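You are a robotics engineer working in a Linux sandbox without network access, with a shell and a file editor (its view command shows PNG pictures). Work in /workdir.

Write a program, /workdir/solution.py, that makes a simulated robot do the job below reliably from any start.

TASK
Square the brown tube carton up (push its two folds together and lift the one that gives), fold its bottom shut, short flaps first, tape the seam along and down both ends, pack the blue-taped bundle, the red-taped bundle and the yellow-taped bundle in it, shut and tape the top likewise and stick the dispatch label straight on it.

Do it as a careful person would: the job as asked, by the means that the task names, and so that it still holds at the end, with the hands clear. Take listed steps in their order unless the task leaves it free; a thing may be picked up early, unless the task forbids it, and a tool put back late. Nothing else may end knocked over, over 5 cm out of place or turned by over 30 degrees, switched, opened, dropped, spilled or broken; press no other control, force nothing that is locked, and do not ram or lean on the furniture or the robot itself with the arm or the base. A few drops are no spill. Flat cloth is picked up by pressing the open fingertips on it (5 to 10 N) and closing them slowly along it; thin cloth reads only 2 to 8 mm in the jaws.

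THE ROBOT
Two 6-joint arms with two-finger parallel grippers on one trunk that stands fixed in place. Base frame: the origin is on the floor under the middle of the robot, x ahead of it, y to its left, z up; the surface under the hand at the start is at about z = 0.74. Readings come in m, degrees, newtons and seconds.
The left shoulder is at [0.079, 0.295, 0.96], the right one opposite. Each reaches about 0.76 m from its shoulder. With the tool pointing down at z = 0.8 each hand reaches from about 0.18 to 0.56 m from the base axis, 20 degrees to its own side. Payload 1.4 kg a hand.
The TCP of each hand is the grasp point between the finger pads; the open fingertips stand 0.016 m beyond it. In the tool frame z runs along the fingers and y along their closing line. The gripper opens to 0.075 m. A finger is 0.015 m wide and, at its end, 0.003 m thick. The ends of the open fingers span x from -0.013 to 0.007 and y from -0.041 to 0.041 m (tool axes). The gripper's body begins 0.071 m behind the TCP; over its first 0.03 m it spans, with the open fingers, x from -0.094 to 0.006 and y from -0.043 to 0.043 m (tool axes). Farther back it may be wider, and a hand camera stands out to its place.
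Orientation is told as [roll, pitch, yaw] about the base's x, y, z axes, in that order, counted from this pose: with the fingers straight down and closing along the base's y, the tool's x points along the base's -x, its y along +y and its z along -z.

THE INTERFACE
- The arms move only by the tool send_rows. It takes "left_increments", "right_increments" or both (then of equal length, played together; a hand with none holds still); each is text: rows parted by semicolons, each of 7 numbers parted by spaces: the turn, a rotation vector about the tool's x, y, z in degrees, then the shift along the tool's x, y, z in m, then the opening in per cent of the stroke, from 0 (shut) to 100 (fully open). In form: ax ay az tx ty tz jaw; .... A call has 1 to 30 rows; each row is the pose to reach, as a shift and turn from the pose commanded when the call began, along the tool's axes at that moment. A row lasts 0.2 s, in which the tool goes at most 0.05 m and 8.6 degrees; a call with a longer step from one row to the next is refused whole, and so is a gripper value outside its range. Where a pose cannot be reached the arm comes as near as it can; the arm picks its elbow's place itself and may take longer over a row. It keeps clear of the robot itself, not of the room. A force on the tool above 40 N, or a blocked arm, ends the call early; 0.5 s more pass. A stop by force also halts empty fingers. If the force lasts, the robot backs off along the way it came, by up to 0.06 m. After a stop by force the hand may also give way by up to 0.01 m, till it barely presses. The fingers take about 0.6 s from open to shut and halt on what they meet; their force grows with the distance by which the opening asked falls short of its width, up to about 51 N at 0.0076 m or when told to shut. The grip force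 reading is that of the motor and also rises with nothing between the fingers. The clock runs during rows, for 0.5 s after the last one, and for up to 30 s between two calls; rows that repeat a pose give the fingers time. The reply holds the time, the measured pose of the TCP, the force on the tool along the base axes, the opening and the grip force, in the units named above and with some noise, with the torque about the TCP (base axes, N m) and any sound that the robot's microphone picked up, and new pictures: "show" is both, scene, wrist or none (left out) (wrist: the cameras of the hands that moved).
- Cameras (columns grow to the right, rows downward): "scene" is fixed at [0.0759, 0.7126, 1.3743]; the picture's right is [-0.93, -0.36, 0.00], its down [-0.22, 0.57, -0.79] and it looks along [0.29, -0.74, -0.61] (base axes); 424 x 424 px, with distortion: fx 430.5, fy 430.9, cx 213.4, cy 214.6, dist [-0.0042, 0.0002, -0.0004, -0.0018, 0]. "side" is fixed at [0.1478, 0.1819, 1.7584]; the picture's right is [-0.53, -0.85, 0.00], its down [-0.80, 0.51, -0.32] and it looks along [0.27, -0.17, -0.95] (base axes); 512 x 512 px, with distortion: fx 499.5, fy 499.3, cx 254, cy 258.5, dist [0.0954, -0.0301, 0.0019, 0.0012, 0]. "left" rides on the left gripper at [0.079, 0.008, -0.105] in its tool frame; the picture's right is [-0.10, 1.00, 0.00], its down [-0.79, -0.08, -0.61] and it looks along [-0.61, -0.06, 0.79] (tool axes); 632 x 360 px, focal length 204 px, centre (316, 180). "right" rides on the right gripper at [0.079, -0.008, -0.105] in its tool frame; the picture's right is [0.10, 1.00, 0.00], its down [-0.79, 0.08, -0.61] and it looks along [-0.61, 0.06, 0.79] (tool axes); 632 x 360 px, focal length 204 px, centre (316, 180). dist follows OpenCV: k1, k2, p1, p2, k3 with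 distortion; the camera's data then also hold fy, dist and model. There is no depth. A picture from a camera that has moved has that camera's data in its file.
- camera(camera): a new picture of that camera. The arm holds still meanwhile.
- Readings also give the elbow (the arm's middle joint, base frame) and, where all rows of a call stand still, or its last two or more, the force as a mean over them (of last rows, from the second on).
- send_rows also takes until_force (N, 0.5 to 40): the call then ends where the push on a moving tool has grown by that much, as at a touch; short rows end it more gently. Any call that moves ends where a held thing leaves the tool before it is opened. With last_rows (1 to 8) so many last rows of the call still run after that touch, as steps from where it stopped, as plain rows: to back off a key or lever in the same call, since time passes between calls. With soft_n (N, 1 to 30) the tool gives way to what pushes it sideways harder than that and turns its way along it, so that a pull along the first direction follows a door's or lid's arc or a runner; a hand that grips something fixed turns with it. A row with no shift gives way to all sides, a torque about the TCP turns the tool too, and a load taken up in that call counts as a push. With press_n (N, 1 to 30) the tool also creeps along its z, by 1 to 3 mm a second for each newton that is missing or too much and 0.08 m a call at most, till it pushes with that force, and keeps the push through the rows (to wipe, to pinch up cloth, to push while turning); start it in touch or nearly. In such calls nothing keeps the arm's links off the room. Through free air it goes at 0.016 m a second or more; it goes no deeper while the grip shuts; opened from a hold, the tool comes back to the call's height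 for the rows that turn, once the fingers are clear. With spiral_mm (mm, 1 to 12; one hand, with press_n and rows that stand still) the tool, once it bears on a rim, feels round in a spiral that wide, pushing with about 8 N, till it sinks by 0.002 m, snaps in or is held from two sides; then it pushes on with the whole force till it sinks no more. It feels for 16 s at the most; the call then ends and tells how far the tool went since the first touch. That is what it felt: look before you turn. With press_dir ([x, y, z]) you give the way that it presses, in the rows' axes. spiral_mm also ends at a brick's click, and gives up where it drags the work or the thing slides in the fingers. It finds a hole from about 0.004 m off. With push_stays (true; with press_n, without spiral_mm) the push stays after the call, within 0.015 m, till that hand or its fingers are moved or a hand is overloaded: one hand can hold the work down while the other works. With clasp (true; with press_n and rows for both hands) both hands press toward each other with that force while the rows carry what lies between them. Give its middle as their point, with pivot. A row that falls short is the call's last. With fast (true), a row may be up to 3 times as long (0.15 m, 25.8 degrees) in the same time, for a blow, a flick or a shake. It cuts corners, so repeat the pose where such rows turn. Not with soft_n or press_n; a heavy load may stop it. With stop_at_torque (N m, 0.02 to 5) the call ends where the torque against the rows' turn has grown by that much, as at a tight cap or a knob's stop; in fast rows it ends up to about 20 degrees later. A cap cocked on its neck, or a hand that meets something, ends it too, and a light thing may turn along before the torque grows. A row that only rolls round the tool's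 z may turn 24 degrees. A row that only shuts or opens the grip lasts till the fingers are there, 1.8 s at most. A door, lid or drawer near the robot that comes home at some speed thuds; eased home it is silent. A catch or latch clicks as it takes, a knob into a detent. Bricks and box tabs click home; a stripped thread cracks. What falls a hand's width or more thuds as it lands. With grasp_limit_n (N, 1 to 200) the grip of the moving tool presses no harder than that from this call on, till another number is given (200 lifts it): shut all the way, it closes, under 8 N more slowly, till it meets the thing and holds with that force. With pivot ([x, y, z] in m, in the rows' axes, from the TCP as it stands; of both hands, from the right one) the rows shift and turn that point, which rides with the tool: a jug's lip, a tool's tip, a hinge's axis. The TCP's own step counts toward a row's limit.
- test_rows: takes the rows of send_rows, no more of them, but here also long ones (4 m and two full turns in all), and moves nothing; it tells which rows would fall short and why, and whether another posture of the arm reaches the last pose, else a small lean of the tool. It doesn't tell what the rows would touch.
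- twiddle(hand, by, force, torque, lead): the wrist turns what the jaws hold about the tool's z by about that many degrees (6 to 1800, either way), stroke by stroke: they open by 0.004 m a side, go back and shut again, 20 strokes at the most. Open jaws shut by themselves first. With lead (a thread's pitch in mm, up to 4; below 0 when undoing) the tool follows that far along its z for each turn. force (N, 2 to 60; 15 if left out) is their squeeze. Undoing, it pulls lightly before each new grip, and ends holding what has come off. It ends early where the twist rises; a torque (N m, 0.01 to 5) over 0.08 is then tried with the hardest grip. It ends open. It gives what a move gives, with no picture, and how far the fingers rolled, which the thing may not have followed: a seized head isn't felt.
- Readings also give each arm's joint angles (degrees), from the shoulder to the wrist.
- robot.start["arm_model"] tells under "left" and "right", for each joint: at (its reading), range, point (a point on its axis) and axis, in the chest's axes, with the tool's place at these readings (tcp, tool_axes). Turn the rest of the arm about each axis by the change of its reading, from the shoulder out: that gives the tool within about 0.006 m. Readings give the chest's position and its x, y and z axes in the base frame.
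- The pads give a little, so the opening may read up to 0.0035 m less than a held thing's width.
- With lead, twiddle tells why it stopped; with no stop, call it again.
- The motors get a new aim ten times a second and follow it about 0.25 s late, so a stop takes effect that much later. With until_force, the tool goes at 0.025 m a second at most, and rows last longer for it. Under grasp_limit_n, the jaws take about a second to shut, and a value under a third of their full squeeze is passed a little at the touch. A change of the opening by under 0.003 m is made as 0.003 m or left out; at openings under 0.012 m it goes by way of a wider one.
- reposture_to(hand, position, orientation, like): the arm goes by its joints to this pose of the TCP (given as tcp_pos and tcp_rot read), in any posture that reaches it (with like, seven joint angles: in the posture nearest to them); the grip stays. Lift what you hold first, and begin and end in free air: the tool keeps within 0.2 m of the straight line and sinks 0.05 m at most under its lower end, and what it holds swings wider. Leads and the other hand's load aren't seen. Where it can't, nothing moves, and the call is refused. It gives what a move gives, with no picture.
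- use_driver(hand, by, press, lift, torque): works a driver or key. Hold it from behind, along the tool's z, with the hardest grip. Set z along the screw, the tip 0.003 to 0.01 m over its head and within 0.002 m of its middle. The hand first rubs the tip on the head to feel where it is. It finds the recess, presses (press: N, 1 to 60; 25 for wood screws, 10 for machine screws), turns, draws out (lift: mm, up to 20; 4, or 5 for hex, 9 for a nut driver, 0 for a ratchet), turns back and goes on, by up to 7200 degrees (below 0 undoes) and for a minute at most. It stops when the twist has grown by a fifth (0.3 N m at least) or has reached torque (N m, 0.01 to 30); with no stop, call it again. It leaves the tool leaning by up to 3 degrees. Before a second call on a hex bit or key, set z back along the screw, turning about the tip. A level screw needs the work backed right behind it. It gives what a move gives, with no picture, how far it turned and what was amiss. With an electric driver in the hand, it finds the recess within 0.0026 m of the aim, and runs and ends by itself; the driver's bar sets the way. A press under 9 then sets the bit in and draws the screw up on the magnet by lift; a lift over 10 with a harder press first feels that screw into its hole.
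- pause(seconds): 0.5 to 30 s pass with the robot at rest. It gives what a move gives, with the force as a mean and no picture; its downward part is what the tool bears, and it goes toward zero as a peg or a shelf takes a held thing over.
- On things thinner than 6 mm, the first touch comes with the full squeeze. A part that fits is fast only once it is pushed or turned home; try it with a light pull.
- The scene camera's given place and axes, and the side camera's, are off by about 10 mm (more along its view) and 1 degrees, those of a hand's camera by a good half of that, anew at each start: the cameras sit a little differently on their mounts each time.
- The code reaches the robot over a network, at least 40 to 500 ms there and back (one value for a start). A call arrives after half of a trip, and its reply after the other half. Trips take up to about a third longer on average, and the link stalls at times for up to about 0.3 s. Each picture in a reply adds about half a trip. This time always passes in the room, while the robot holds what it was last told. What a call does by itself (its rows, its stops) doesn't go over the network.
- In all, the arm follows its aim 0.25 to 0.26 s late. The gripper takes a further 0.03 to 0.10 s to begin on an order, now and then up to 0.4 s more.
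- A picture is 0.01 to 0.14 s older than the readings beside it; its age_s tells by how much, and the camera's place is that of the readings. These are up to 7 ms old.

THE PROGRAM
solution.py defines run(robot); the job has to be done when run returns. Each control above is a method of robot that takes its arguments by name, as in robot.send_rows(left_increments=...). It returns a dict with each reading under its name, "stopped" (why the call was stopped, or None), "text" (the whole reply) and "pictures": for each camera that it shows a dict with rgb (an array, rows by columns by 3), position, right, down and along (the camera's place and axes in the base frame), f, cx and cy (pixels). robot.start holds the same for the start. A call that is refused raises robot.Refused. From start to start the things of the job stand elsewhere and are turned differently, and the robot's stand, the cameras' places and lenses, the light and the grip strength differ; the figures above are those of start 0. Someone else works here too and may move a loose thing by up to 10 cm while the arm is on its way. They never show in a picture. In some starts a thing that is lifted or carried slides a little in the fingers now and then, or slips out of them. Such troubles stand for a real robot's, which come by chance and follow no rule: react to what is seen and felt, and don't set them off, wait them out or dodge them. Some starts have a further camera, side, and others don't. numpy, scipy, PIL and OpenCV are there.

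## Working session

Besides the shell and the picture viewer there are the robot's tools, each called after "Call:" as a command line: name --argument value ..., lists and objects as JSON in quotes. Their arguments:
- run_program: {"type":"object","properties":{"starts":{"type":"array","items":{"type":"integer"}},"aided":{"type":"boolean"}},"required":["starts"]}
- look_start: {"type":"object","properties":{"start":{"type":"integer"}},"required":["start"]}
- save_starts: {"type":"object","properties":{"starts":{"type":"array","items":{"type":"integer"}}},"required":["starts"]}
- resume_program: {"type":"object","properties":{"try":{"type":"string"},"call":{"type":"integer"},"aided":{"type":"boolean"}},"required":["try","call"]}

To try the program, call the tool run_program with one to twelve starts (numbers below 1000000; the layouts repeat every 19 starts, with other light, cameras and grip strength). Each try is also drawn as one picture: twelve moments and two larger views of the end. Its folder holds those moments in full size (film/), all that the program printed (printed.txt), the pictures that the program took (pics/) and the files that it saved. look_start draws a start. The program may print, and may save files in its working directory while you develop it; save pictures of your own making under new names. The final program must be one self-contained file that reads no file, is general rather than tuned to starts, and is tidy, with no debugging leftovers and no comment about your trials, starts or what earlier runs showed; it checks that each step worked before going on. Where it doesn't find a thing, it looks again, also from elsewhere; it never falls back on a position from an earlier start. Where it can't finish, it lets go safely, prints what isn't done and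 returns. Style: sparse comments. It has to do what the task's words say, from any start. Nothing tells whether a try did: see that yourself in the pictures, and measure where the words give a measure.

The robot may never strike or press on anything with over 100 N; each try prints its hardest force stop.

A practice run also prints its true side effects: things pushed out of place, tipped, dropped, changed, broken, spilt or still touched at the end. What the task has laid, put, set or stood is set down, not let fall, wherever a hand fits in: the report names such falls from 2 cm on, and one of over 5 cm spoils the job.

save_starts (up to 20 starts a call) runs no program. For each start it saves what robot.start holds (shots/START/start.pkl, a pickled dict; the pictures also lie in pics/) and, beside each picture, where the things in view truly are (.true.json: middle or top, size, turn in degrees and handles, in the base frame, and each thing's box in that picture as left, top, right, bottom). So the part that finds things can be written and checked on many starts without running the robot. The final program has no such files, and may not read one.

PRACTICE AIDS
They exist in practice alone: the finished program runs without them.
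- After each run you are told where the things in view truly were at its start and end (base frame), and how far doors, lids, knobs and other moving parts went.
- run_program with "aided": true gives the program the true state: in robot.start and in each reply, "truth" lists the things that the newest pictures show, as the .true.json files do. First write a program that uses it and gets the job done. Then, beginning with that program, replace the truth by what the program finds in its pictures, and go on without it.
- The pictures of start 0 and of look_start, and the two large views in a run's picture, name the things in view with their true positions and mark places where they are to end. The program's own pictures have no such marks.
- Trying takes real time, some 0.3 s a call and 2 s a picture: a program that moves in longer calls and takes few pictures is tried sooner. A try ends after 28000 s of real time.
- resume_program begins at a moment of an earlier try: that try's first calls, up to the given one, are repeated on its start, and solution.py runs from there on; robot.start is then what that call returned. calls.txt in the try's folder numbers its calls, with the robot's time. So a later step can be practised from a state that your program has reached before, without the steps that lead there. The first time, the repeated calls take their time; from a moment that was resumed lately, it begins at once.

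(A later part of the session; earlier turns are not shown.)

Call:
resume_program --try "107_start4" --call 366 --aided true

```text
start 4: the program ran to its end; ended at 658 s after 23 calls; force stops 0; side effects: tube carton back bottom is still touched; tube carton front bottom is still touched; tc gun is still touched; picture: runs/109_start4/film.png
truly, at the start (base frame, m): brown tube carton middle [0.343, -0.011, 0.742], turned -71.0 degrees; blue-taped bundle middle [0.445, 0.186, 0.758], turned -94.0 degrees; brown tube carton inside top [0.301, -0.025, 0.823], turned -71.0 degrees; red-taped bundle middle [0.477, 0.265, 0.758], turned -89.0 degrees; yellow-taped bundle middle [0.498, 0.382, 0.758], turned 109.0 degrees; dispatch label middle [0.705, -0.185, 0.815], turned -101.0 degrees; brown tube carton front bottom flap middle [0.256, -0.04, 0.742], turned to 0.0 degrees (shut 90.0, open 0.0); brown tube carton left bottom flap middle [0.247, -0.001, 0.748], turned to 0.0 degrees (shut 90.0, open 0.0); brown tube carton left wall middle [0.33, 0.027, 0.748], turned to 2.0 degrees (shut 90.0, open 0.0); brown tube carton back bottom flap middle [0.308, -0.192, 0.751], turned to 0.0 degrees (shut 90.0, open 0.0); brown tube carton back wall middle [0.394, -0.162, 0.751], turned to 178.0 degrees (shut 90.0, open 0.0); brown tube carton left top flap middle [0.413, 0.055, 0.748], turned to 0.0 degrees (shut 90.0, open 0.0); brown tube carton front top flap middle [0.429, 0.019, 0.742], turned to 0.0 degrees (shut 90.0, open 0.0); brown tube carton back top flap middle [0.481, -0.133, 0.751], turned to 0.0 degrees (shut 90.0, open 0.0); blue tape gun middle [0.443, -0.398, 0.769], turned 5.0 degrees
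truly, at the end (base frame, m): brown tube carton middle [0.423, -0.17, 0.871], turned -24.0 degrees; blue-taped bundle middle [0.421, 0.499, 0.758], turned -107.0 degrees; brown tube carton inside top [0.457, -0.096, 0.916], turned -24.0 degrees; red-taped bundle middle [0.431, 0.582, 0.758], turned -108.0 degrees; yellow-taped bundle middle [0.437, 0.666, 0.758], turned -108.0 degrees; dispatch label middle [0.705, -0.185, 0.815], turned -101.0 degrees; brown tube carton left bottom flap middle [0.383, -0.062, 0.919], turned to 89.6 degrees (shut 90.0, open 0.0); brown tube carton front bottom flap middle [0.44, -0.133, 0.924], turned to 87.8 degrees (shut 90.0, open 0.0); brown tube carton back bottom flap middle [0.474, -0.058, 0.923], turned to 88.2 degrees (shut 90.0, open 0.0); blue tape gun middle [0.564, -0.147, 1.088], turned -33.0 degrees; brown tube carton left wall middle [0.346, -0.045, 0.871], turned to 89.8 degrees (shut 90.0, open 0.0); brown tube carton back wall middle [0.491, -0.021, 0.871], turned to 90.2 degrees (shut 90.0, open 0.0); brown tube carton right bottom flap middle [0.531, -0.129, 0.918], turned to 89.6 degrees (shut 90.0, open 0.0); brown tube carton left top flap middle [0.347, -0.046, 0.784], turned to 1.1 degrees (shut 90.0, open 0.0); brown tube carton back top flap middle [0.491, -0.022, 0.78], turned to 0.7 degrees (shut 90.0, open 0.0); brown tube carton right wall middle [0.568, -0.146, 0.871], turned to 89.8 degrees (shut 90.0, open 0.0)
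truly, parts that move: brown tube carton front bottom flap turns from 90 (shut) to 0 (open) degrees: 0 at the start, 0 to 90.3 on the way, 87.8 at the end; brown tube carton left bottom flap turns from 90 (shut) to 0 (open) degrees: 0 at the start, 0 to 90 on the way, 89.6 at the end; brown tube carton left wall turns from 90 (shut) to 0 (open) degrees: 2 at the start, 2 to 89.8 on the way, 89.8 at the end; brown tube carton back bottom flap turns from 90 (shut) to 0 (open) degrees: 0 at the start, 0 to 90.3 on the way, 88.2 at the end; brown tube carton back wall turns from 90 (shut) to 0 (open) degrees: 178 at the start, 90.2 to 178 on the way, 90.2 at the end; brown tube carton left top flap turns from 90 (shut) to 0 (open) degrees: 0 at the start, 0 to 1.2 on the way, 1.1 at the end; brown tube carton front top flap turns from 90 (shut) to 0 (open) degrees: 0 at the start, 0 to 1.4 on the way, 1.4 at the end; brown tube carton back top flap turns from 90 (shut) to 0 (open) degrees: 0 at the start, -0.4 to 0.7 on the way, 0.7 at the end
TROUBLE job.lay_tape(-5.35) a move was cut short (stopped in row 4 (left hand): the arm was blocked (hand on something outside); the commanded pose is now the measured one)
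```

```bash
cd /workdir; grep "plan taping" runs/109_start4/log.txt; ./tl | head -c 7000
```

```text
 366   plan taping 32 [lean=-5.35 astride_at=0.0626 astride_swing=-2 astride_lean=48.8 aside_at=0.00572 aside_swing=21 aside_lean=48] 0.5s
 378 grip tape gun [0.6 -0.7 -0.1 0.5 -0.2 -0.1] share 0.55 n 241 est [0.616 -0.167 1.073] true(0.621 -0.176 1.079 -28.0) tilt 90
 385 true [-166 2 38] h75 n[-1 0] | est [-166 0 33] h75 | f[0.1 -1. -0.6] 
 386 true [-116 -1 44] h75 n[-1 0] | est [-116 -3 38] h75 | f[0.1 -0.2 -0.5] 
 387 true [-98 2 17] h76 n[0 1] | est [-97 1 11] h76 | f[0.1 -0.7 -0.9] 
 rip
 388 true [-101 1 13] h75 n[0 0] | est [-100 -1 7] h76 | f[0.1 -0.4 -1.8] 
 rip | stopped in row 4 (left hand): the arm was blocked (hand on something outside); the commanded pose is now the measured
 389 true [-104 6 16] h76 n[0 1] | est [-101 5 9] h78 | f[0.3 0.3 -4.8] bb88 fb88
 389 TROUBLE in move: a move was cut short (stopped in row 4 (left hand): the arm 
```

```bash
cd /workdir && wc -l src/*.py
```

```text
   196 src/10_geometry.py
   176 src/20_arm.py
   160 src/30_motion.py
   221 src/40_sight.py
   138 src/50_things.py
   228 src/60_looking.py
   315 src/65_planning.py
   267 src/70_opening.py
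   345 src/80_closing.py
   253 src/90_packing.py
    16 src/95_run.py
  2315 total
```

```bash
cd /workdir && cat src/10_geometry.py src/20_arm.py src/30_motion.py | head -c 29900
```

```text
"""Squares a tube carton up, tapes its bottom, packs three bundles, tapes its top and labels it."""
import math
from types import SimpleNamespace

import cv2
import numpy as np
from scipy.spatial.transform import Rotation


class Trouble(Exception):
    """A step did not work."""


# ---------------------------------------------------------------- geometry (metres and degrees; all of it takes arrays)

UP = np.array([0.0, 0.0, 1.0])
TABLE = 0.74


def vec(*parts):
    return np.stack(np.broadcast_arrays(*parts), -1).astype(float)


def column(*values):
    """Moments of a motion, laid across the candidates of a search."""
    return np.array(values, float)[:, None]


def norm(v):
    return np.linalg.norm(v, axis=-1)


def unit(v):
    return v / (norm(v)[..., None] + 1e-12)


def sin(deg):
    return np.sin(np.radians(deg))


def cos(deg):
    return np.cos(np.radians(deg))


def wrap(deg, period=360.0):
    return (deg + period / 2) % period - period / 2


def heading(v):
    return np.degrees(np.arctan2(v[..., 1], v[..., 0]))


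def least(*scores):
    """For each candidate, its worst score over all moments; a little less where others are nearly as bad."""
    scores = np.array(np.broadcast_arrays(*[s.min(0) if np.ndim(s) > 1 else s for s in scores]))
    return scores.min(0) - 2.5 * np.log(np.exp((scores.min(0) - scores) / 2.5).sum(0))


def spin(axis, deg):
    R = np.zeros(np.shape(deg) + (3, 3))
    i, j = (axis + 1) % 3, (axis + 2) % 3
    R[..., axis, axis] = 1
    R[..., i, i] = R[..., j, j] = cos(deg)
    R[..., j, i] = sin(deg)
    R[..., i, j] = -R[..., j, i]
    return R


def rx(deg):
    return spin(0, deg)


def ry(deg):
    return spin(1, deg)


def rz(deg):
    return spin(2, deg)


def act(R, v):
    v = np.asarray(v, float)
    return v @ R.T if R.ndim == 2 else np.einsum("...ij,...j->...i", R, v)


def flip(R):
    return np.swapaxes(R, -1, -2)


def rotvec(R):
    return Rotation.from_matrix(np.array(R).reshape(-1, 3, 3)).as_rotvec(degrees=True).reshape(R.shape[:-1])


def from_rotvec(v):
    return Rotation.from_rotvec(np.array(v, float).reshape(-1, 3), degrees=True).as_matrix().reshape(np.shape(v) + (3,))


class Pose:
    def __init__(self, p=(0, 0, 0), R=np.eye(3)):
        self.p, self.R = np.asarray(p, float), np.asarray(R, float)

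    def __matmul__(self, other):
        if isinstance(other, Pose):
            return Pose(self @ other.p, self.R @ other.R)
        return act(self.R, other) + self.p

    def listed(self):
        shape = np.broadcast_shapes(self.p.shape[:-1], self.R.shape[:-2])
        places = np.broadcast_to(self.p, shape + (3,)).reshape(-1, 3)
        return [Pose(p, R) for p, R in zip(places, np.broadcast_to(self.R, shape + (3, 3)).reshape(-1, 3, 3))]

    def inv(self):
        return Pose(-act(flip(self.R), self.p), flip(self.R))

    def moved(self, x=0.0, y=0.0, z=0.0):
        return Pose(self.p + vec(x, y, z), self.R)

    def along(self, x=0.0, y=0.0, z=0.0):
        return Pose(self @ vec(x, y, z), self.R)

    def turned(self, R):
        return Pose(self.p, self.R @ R)

    def blend(self, other, share):
        share = np.asarray(share, float)[..., None]
        return Pose(self.p + share * (other.p - self.p), self.R @ from_rotvec(share * rotvec(flip(self.R) @ other.R)))

    def gap(self, other):
        return norm(other.p - self.p), norm(rotvec(flip(self.R) @ other.R))

    @property
    def yaw(self):
        return heading(self.R[..., 0])


def spot(x, y, yaw, z=TABLE):
    return Pose(vec(x, y, z), rz(yaw))


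def stacked(poses):
    return Pose([pose.p for pose in poses], [pose.R for pose in poses])


def nudge(values):
    return Pose(values[:3], from_rotvec(values[3:6]))


class Box:
    def __init__(self, pose, low, high):
        self.pose, self.half = pose.along(*np.add(low, high) / 2), np.subtract(high, low) / 2

    def distance(self, points):
        """From points, which run along their last axis but one, to the box; negative inside."""
        x, y, z = (points[..., k] - np.float32(self.pose.p[..., k, None]) for k in range(3))
        R, half = np.float32(self.pose.R)[..., None], np.float32(self.half)
        a, b, c = (np.abs(x * R[..., 0, k, :] + y * R[..., 1, k, :] + z * R[..., 2, k, :]) - half[k] for k in range(3))
        outside = np.sqrt(np.maximum(a, 0) ** 2 + np.maximum(b, 0) ** 2 + np.maximum(c, 0) ** 2)
        return outside + np.minimum(np.maximum(np.maximum(a, b), c), 0)

    def points(self, count=(2, 2, 2)):
        grid = vec(*np.meshgrid(*[np.linspace(-h, h, n) if n > 1 else [0] for h, n in zip(self.half, count)])).reshape(-1, 3)
        return self.pose.p[..., None, :] + grid @ flip(self.pose.R)

    def hit(self, origin, rays):
        """How far each ray gets before it enters the box."""
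        start, rays = self.pose.inv() @ origin, rays @ self.pose.R + 1e-9
        a, b = (-self.half - start) / rays, (self.half - start) / rays
        near, far = np.minimum(a, b).max(-1), np.maximum(a, b).min(-1)
        return np.where((near < far) & (near > 0), near, np.inf)


def spans(ranges):
    """A range is (low, wished, high[, weight]) or a fixed value. Gives the free ones' columns, and a way to name values."""
    free = {name: (*r, 4.0)[:4] for name, r in ranges.items() if isinstance(r, tuple)}
    return *np.array(list(free.values()), float).T, lambda values: SimpleNamespace(**{**ranges, **dict(zip(free, values))})


def search(score, enough=25.0, effort=1, **ranges):
    """Values whose scores are all good and that stay near the wished ones."""
    low, wished, high, weight, named = spans(ranges)
    rng = np.random.default_rng(1)
    count = 40 * len(low) * effort
    trials = np.vstack([np.clip(wished, low, high), rng.uniform(low, high, (2 * count, len(low)))])
    kept = np.zeros((0, len(low) + 2))
    for step in range(5 + 2 * effort):
        scores = np.array([np.broadcast_to(part, len(trials)) for part in score(named(trials.T))])
        worth = np.where(scores > 0, -enough * np.expm1(-2 * np.abs(scores) / enough), 3 * scores).sum(0)
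        worth -= (2 * (trials - wished) / (high - low + 1e-9)) ** 2 @ weight
        kept = np.vstack([kept, np.column_stack([trials, scores.min(0), worth])])
        kept = kept[np.argsort(-kept[:, -1])[:count // 10]]
        a, b, c = kept[rng.integers(len(kept), size=(3, count)), :-2]
        noise = rng.normal(size=a.shape) * (high - low) * 0.12 * 0.7 ** step
        trials = np.clip(a + 0.5 * (b - c) + noise * (rng.random(a.shape) < 0.5), low, high)
    best = named(kept[0, :-2])
    best.ease = kept[0, -2]
    return best


# ---------------------------------------------------------------- the arms' build

HANDS = ("left", "right")
OTHER = {"left": "right", "right": "left"}
ROOT = {"left": vec(0.06, 0.3, 0.96), "right": vec(0.06, -0.3, 0.96)}
UPPER, FORE, FORE_BEND = 0.264, math.hypot(0.245, 0.06), math.atan2(0.06, 0.245)
WRIST_LINK, WRIST_TO_TCP = 0.074, vec(0.044, 0, 0.1663)
LOW, HIGH = vec(-148, -88, 2, -88, -88, -118), vec(148, 118, 175, 88, 88, 118)
DOWN = np.diag([-1.0, 1.0, -1.0])
STROKE = 0.075

# Points of the tool: the fingertips, the fingers' straight edge, the camera's front.
TIP, EDGE, LENS = vec(-0.002, 0, 0.016), vec(0.007, 0, -0.012), vec(0.085, 0, -0.103)

STIFFNESS = np.radians([80, 80, 80, 11, 10, 10])
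FRICTION_LAG = vec(0.2, 0.42, 0.1, 0.15, 0.17, 0.18)
LAG_SPREAD = vec(0.25, 0.45, 0.3, 0.3, 0.3, 0.3)
MOST_BEYOND = 0.122
LINK_GIVE = vec(0, 0.03, 0.02, 0.42, 0.45, 0.4)


def aim(yaw, lean=0.0, roll=0.0):
    """Fingers down with the camera behind them, leant toward the heading yaw, then rolled about themselves."""
    return rz(yaw) @ ry(-lean) @ DOWN @ rz(roll)


def with_point(point, place, R):
    """The tool's pose that has one of its points at a place."""
    return Pose(place - act(R, point), R)


def forward(hand, q):
    """The tool's pose, and a point and the axis of each joint."""
    R1 = rz(q[..., 0])
    R3 = R1 @ ry(q[..., 1] + q[..., 2] - 90)
    R4 = R3 @ ry(q[..., 3])
    R = R4 @ rz(q[..., 4]) @ rx(q[..., 5]) @ ry(90)
    shoulder = ROOT[hand] + 0.02 * R1[..., 0]
    elbow = shoulder + UPPER * (R1 @ ry(q[..., 1]))[..., 2]
    knuckle = elbow + R3 @ vec(0.245, 0, 0.06)
    wrist = knuckle + WRIST_LINK * R4[..., 0]
    points = np.stack([shoulder - 0.02 * R1[..., 0], shoulder, elbow, knuckle, wrist, wrist], -2)
    axes = np.stack([R1[..., 2], R1[..., 1], R1[..., 1], R1[..., 1], R4[..., 2], R[..., 2]], -2)
    return Pose(wrist + R @ WRIST_TO_TCP, R), points, axes


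def tool_at(hand, q):
    return forward(hand, q)[0]


def solve(hand, pose):
    """The joint angles for a pose, and the reach that is left."""
    wx, wy, wz = np.moveaxis(pose.p - pose.R @ WRIST_TO_TCP - ROOT[hand], -1, 0)
    q1 = np.arctan2(wy, wx)
    c, s = np.cos(q1), np.sin(q1)
    across = [c * pose.R[..., 1, k] - s * pose.R[..., 0, k] for k in range(3)]
    pitch = np.arctan2(-pose.R[..., 2, 2], c * pose.R[..., 0, 2] + s * pose.R[..., 1, 2])
    r = np.hypot(wx, wy) - 0.02 - WRIST_LINK * np.cos(pitch)
    z = wz + WRIST_LINK * np.sin(pitch)
    d = np.hypot(r, z)
    bend = np.arccos(np.clip((d * d - UPPER ** 2 - FORE ** 2) / (2 * UPPER * FORE), -1, 0.995))
    q2 = np.arctan2(r, z) - np.arctan2(FORE * np.sin(bend), UPPER + FORE * np.cos(bend))
    q3 = bend + FORE_BEND
    q = vec(q1, q2, q3, pitch - q2 - q3 + math.pi / 2, np.arcsin(np.clip(across[2], -1, 1)), np.arctan2(across[0], across[1]))
    return wrap(np.degrees(q)), UPPER + FORE - 0.004 - d


def levers(hand, q, point):
    """The joint torques for a unit force along each base axis at a point of the tool."""
    tool, points, axes = forward(hand, q)
    return np.cross(axes, (tool @ point)[..., None, :] - points)


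def pushing(hand, pose, force, point=TIP):
    """The command under which the soft arm stands at this pose while it pushes with this force."""
    q = solve(hand, pose)[0]
    bend = act(levers(hand, q, point), force) / STIFFNESS
    beyond = norm(tool_at(hand, q + bend).p - pose.p)
    return tool_at(hand, q + bend / np.maximum(1, beyond / MOST_BEYOND)[..., None])


def sag(hand, q):
    """How far the links bend under their own weight, which the readings do not show."""
    tool, points, axes = forward(hand, q)
    middles = (points[..., 1:5, :] + points[..., 2:, :]) / 2
    centres = np.concatenate([middles, (tool @ vec(-0.03, 0, -0.1))[..., None, :]], -2)
    weights = np.triu(np.tile(vec(13.7, 9.8, 4.5, 3.9, 8.8), (6, 1)), -1)
    arms = np.cross(axes[..., None, :], centres[..., None, :, :] - points[..., None, :])[..., 2]
    return -(arms * weights).sum(-1) * LINK_GIVE


# ---------------------------------------------------------------- room to move

FINGER = np.array([(-0.003, 0, 0.009, 0.007), (-0.008, 0.001, -0.008, 0.011), (-0.022, 0.004, -0.026, 0.014),
                   (-0.044, 0.008, -0.045, 0.015), (-0.010, 0.008, -0.050, 0.015), (-0.080, 0.013, -0.058, 0.012)])
HAND = np.array([(x, y, -0.086, 0.016) for x in (-0.079, -0.044, -0.009) for y in (-0.034, 0.034)]
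                + [(-0.044, 0, -0.125, 0.034), (0.04, 0, -0.122, 0.01), (0.087, 0, -0.113, 0.019)])
WRIST = np.array([(0.074, 0, 0, 0.036), (0.08, 0, 0.03, 0.03), (0.071, 0, 0.065, 0.037)])
FOREARM = np.array([(0.248, 0, 0.057, 0.05), (0.2, 0, 0.062, 0.043), (0.15, 0, 0.066, 0.037), (0.1, 0, 0.06, 0.038), (0.032, 0, 0.054, 0.066)])
UPPER_ARM = np.array([(0, 0, 0.26, 0.047), (0, 0, 0.18, 0.058), (0, 0, 0.1, 0.055), (0, 0, 0.03, 0.06)])
FINGERS, GRIPPER = 2 * len(FINGER), 2 * len(FINGER) + len(HAND)
NOTHING = np.zeros((0, 4))
ARM_GAP = 0.008
SWEEP = vec(7, 7, 6, 4.5, 3.5, 2)
TABLE_TOP = Box(Pose(), (-1, -2, TABLE - 1), (2, 2, TABLE))
TRUNK = [Box(Pose(), (-0.06, -0.41, 0.775), (0.18, 0.41, 0.835)), Box(Pose(), (-0.082, -0.035, 0.8), (-0.012, 0.035, 1.8))] + [
    Box(Pose(root), (-0.05, -0.05, -0.13), (0.05, 0.05, 0.04)) for root in ROOT.values()]


class Stance:
    """An arm at some joint angles, as balls that fill its fingers, its hand, what it holds and its links."""

    def __init__(self, hand, q, jaw=0.0, held=NOTHING, reach=1.0):
        self.hand, self.q, self.reach = hand, q, reach
        tool, points, _ = forward(hand, q)
        finger, base = FINGER + vec(0, jaw * STROKE / 200, 0, 0), rz(q[..., 0])
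        links = [(tool.p, tool.R, np.vstack([finger, finger * vec(1, -1, 1, 1), HAND, held])),
                 (points[..., 3, :], base @ ry(q[..., 1:4].sum(-1) - 90), WRIST),
                 (points[..., 2, :], base @ ry(q[..., 1:3].sum(-1) - 90), FOREARM), (points[..., 1, :], base @ ry(q[..., 1]), UPPER_ARM)]
        centres = np.concatenate([p[..., None, :] + balls[:, :3] @ flip(R) for p, R, balls in links], -2)
        self.centres = np.moveaxis(np.ascontiguousarray(np.moveaxis(centres, -1, 0), np.float32), 0, -1)
        self.radii = np.float32(np.concatenate([balls[:, 3] for _, _, balls in links]))

    def gap(self, box, first=0):
        return 1000 * (box.distance(self.centres[..., first:-3, :]) - self.radii[first:-3]).min(-1)

    def apart(self, other):
        a, b = np.ascontiguousarray(self.centres), other.centres
        squares = (a * a).sum(-1)[..., None] + (b * b).sum(-1)[..., None, :] - 2 * a @ np.ascontiguousarray(flip(b))
        gaps = np.sqrt(np.abs(squares)) - (self.radii[:, None] + other.radii)
        return 1000 * (gaps.reshape(*gaps.shape[:-2], -1).min(-1) - ARM_GAP)


def route(clearance, a, b, gap):
    """Joint angles that lead from a to b clear of everything, or None. A tree of short legs grows from each end."""
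    rng, ends = np.random.default_rng(gap), [(q, clearance(q) - 2) for q in (a, b)]

    def far(u, v):
        return norm((u - v) * SWEEP)

    def free(q):
        return clearance(q) > np.minimum(gap, np.minimum(*[there + 0.1 * far(q, end) for end, there in ends]))

    def open_between(u, v):
        return free(np.linspace(u, v, 2 + int(far(u, v) / 6))).all()

    def back(nodes, parents, k):
        return [nodes[k], *back(nodes, parents, parents[k])] if k else [nodes[0]]

    def tightened(way):
        ahead, way = [point for u, v in zip(way, way[1:]) for point in ((u + v) / 2, v)], way[:1]
        while ahead:
            skip = next((n for n in range(len(ahead) - 1, 0, -1) if open_between(way[-1], ahead[n])), 0)
            way, ahead = [*way, ahead[skip]], ahead[skip + 1:]
        return way

    if open_between(a, b):
        return [a, b]
    trees = [(a[None], [0]), (b[None], [0])]
    for step in range(160):
        (nodes, parents), (others, _) = trees[step % 2], trees[1 - step % 2]
        wanted = np.arange(len(others))[-16:]
        strays = np.vstack([nodes, others])[rng.integers(len(nodes) + len(others), size=32)] + rng.normal(size=(32, 6)) * rng.choice((30, 90), (32, 1)) / SWEEP
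        aims = np.vstack([others[wanted], strays])
        nearest = far(aims[:, None], nodes).argmin(1)
        length = far(aims, nodes[nearest])
        legs = nodes[nearest] + (aims - nodes[nearest]) * (np.minimum(1, 90 / (length + 1e-9)) * column(*np.arange(1, 16) / 15))[..., None]
        reached = np.cumprod(free(legs), 0).sum(0)
        for k in np.flatnonzero(((reached == 15) & (length < 90))[:len(wanted)]):
            way = back(nodes, parents, nearest[k])[::-1] + back(*trees[1 - step % 2], wanted[k])
            return tightened(tightened(tightened(way)[::-1])[::-1])[::-1 if step % 2 else 1]
        grown = np.flatnonzero(reached > 2)
        trees[step % 2] = np.vstack([nodes, legs[reached[grown] - 1, grown]]), [*parents, *nearest[grown]]
    return None


# ---------------------------------------------------------------- motion

class Arms:
    """Moves the arms in true coordinates: the joints' offsets are taken off orders and put on readings."""

    def __init__(self, robot):
        self.robot, self.reply = robot, robot.start
        self.offset = {hand: np.zeros(6) for hand in HANDS}
        self.told = {hand: self.reading(hand) for hand in HANDS}
        self.jaw = {hand: min(100.0, 100 * self.width(hand) / STROKE) for hand in HANDS}
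        self.held = {hand: NOTHING for hand in HANDS}
        self.load = {hand: (0.0, TIP) for hand in HANDS}
        self.adrift = set(HANDS)
        self.boxes = {"trunk": TRUNK}

    def reading(self, hand):
        R = Rotation.from_euler("xyz", self.reply[hand + "_tcp_rot"], degrees=True).as_matrix()
        return Pose(self.reply[hand + "_tcp_pos"], R @ DOWN)

    def width(self, hand):
        return self.reply[hand + "_width"]

    def true_joints(self, hand, pose):
        q = solve(hand, pose)[0] + self.offset[hand]
        return q + sag(hand, q)

    def hold(self, hand, grip=Pose(), balls=NOTHING, weight=0.0):
        """Notes what the hand carries: the tool's pose and some balls, both in the thing's axes."""
        self.held[hand] = np.column_stack([grip.inv() @ balls[:, :3], balls[:, 3]])
        self.load[hand] = (weight, grip.inv() @ vec(0, 0, 0.025))

    def give(self, hand, q):
        weight, middle = self.load[hand]
        return act(levers(hand, q, middle), weight * UP) / STIFFNESS

    def orders(self, hand, path):
        """What to command for a path; each joint is aimed a little beyond its goal, to make up for its friction."""
        before, lag = self.true_joints(hand, self.reading(hand)), 0.0
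        for q in [solve(hand, pose)[0] for part in path for pose in part.listed()]:
            before, lag = q, np.clip(lag + 6 * (q - before), -1, 1)
            yield tool_at(hand, np.clip(q + lag * FRICTION_LAG + self.give(hand, q) - sag(hand, q) - self.offset[hand], LOW + 0.5, HIGH - 0.5))

    def tool(self, hand):
        return tool_at(hand, self.true_joints(hand, self.reading(hand)))

    def aimed_joints(self, hand):
        q = self.true_joints(hand, self.told[hand])
        return q - self.give(hand, q)

    def aimed(self, hand):
        return tool_at(hand, self.aimed_joints(hand))

    def felt(self, hand, point=TIP):
        """The force with which that point of the tool pushes, from how far the joints give."""
        q = self.true_joints(hand, self.reading(hand))
        give = (self.aimed_joints(hand) - q) / LAG_SPREAD
        return np.linalg.lstsq(levers(hand, q, point) / (STIFFNESS * LAG_SPREAD)[:, None], give, rcond=None)[0]

    def stance(self, hand, pose=None, jaw=0.0, held=NOTHING):
        if pose is None:
            return Stance(hand, self.true_joints(hand, self.reading(hand)), self.jaw[hand], self.held[hand])
        q, reach = solve(hand, pose)
        return Stance(hand, q, jaw, held, reach)

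    def obstacles(self, *without):
        return [box for name, group in self.boxes.items() if name not in without for box in group]

    def ease(self, *stances, beside=None, touch=(), avoid=(), without=()):
        """The least gap in mm, where a degree to a joint's limit counts as three; the fingers may touch some boxes."""
        boxes = self.obstacles("carton", *without)
        scores = [stances[0].apart(other) for other in (*stances[1:], beside) if other]
        for s in stances:
            q = s.q - self.offset[s.hand]
            scores += [5 + 3 * np.minimum(q - LOW, HIGH - q).min(-1), 4 + 1500 * s.reach]
            scores += [s.gap(box) for box in (*boxes, *avoid)] + [s.gap(box, FINGERS) for box in (TABLE_TOP, *touch)]
        return least(*scores)

    def send(self, rows, **options):
        count = len(next(iter(rows.values())))
        for first in range(0, count, 30):
            parts, texts = {hand: todo[first:first + 30] for hand, todo in rows.items()}, {}
            for hand, part in parts.items():
                steps = self.told[hand].inv() @ stacked([pose for pose, _ in part])
                texts[hand + "_increments"] = ";".join("%.3f %.3f %.3f %.5f %.5f %.5f %.1f" % (*turn, *shift, jaw)
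                                                       for turn, shift, (_, jaw) in zip(rotvec(steps.R), steps.p, part))
            self.reply = self.robot.send_rows(**texts, **options)
            for hand, part in parts.items():
                self.told[hand], self.jaw[hand] = part[-1]
            if self.reply["stopped"] or "out of reach" in self.reply["text"]:
                self.told.update({hand: self.reading(hand) for hand in rows})
                self.adrift.update(rows)
                raise Trouble("a move was cut short (%s)" % (self.reply["stopped"] or "out of reach"))

    def move(self, speed=0.1, turn=30.0, jaw=None, **paths):
        """The hands pass their poses in step."""
        paths = {hand: [self.told[hand], *self.orders(hand, path if isinstance(path, list) else [path])] for hand, path in paths.items()}
        rows = {hand: [] for hand in paths}
        for k in range(1, max(map(len, paths.values()))):
            legs = {hand: (path[min(k, len(path)) - 1], path[min(k, len(path) - 1)]) for hand, path in paths.items()}
            far, turned = np.max([a.gap(b) for a, b in legs.values()], 0)
            count = max(1, math.ceil(5 * max(far / speed, turned / turn)))
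            for hand, (a, b) in legs.items():
                opening = (jaw or {}).get(hand, self.jaw[hand])
                rows[hand] += [(pose, opening) for pose in a.blend(b, np.arange(1, count + 1) / count).listed()]
        self.send(rows)

    def grip(self, hand, jaw, force=200):
        if jaw != self.jaw[hand]:
            self.send({hand: [(self.told[hand], jaw)]}, grasp_limit_n=force)

    def exact(self, tolerance=0.0012, speed=0.05, **poses):
        """Brings the tools closely to their poses in free air."""
        for _ in range(3):
            if poses:
                self.move(speed, **poses)
            poses = {hand: pose for hand, pose in poses.items() if (np.abs(self.tool(hand).p - pose.p) > tolerance).any()}

    def feel_table(self, **poses):
        """Presses fingertips lightly on the table. Gives for each hand how much higher than reckoned it meets it."""
        self.move(0.05, **{hand: [pose.moved(z=0.008), pushing(hand, pose, -3 * UP)] for hand, pose in poses.items()})
        errors = {hand: (self.tool(hand) @ TIP - pose @ TIP)[2] for hand, pose in poses.items()}
        return {hand: error if error > -0.007 else 0.0 for hand, error in errors.items()}

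    def anchor(self, hand):
        """After a stop the commanded pose is known only roughly; an absolute order settles it."""
        try:
            self.reply = self.robot.reposture_to(hand=hand, position=list(self.reply[hand + "_tcp_pos"]),
                                                 orientation=list(self.reply[hand + "_tcp_rot"]),
                                                 like=list(self.reply[hand + "_joint angles"]))
            self.adrift.discard(hand)
        except self.robot.Refused:
            pass

    def go(self, hand, goal, speed=0.24, without=()):
        """Travels to a pose round whatever is in the way."""
        if hand in self.adrift:
            self.told[hand] = self.reading(hand)
            self.anchor(hand)
        other = self.stance(OTHER[hand])
        boxes = [TABLE_TOP, *self.obstacles(*without)]

        def clearance(q):
            s, read = Stance(hand, q, self.jaw[hand], self.held[hand]), q - self.offset[hand]
            return np.min([6 * np.minimum(read - LOW, HIGH - read).min(-1), s.apart(other)] + [s.gap(box) for box in boxes], 0)

        for gap in (25, 12, 4):
            way = route(clearance, self.stance(hand).q, solve(hand, goal)[0], gap)
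            if way:
                break
        else:
            raise Trouble("no way for the %s hand" % hand)
        poses, speed = [], min(speed, 0.15) if self.load[hand][0] else speed
        for a, b in zip(way, way[1:]):
            fine = np.linspace(a, b, 21)
            far, turned = 20 * np.max(tool_at(hand, fine[:-1]).gap(tool_at(hand, fine[1:])), 1)
            count = max(1, math.ceil(max(far / 0.19, turned / 33) / speed))
            poses += [tool_at(hand, np.linspace(a, b, count + 1)[1:]), tool_at(hand, b)]
        self.move(0.245, 42, **{hand: poses[:-1]})
```

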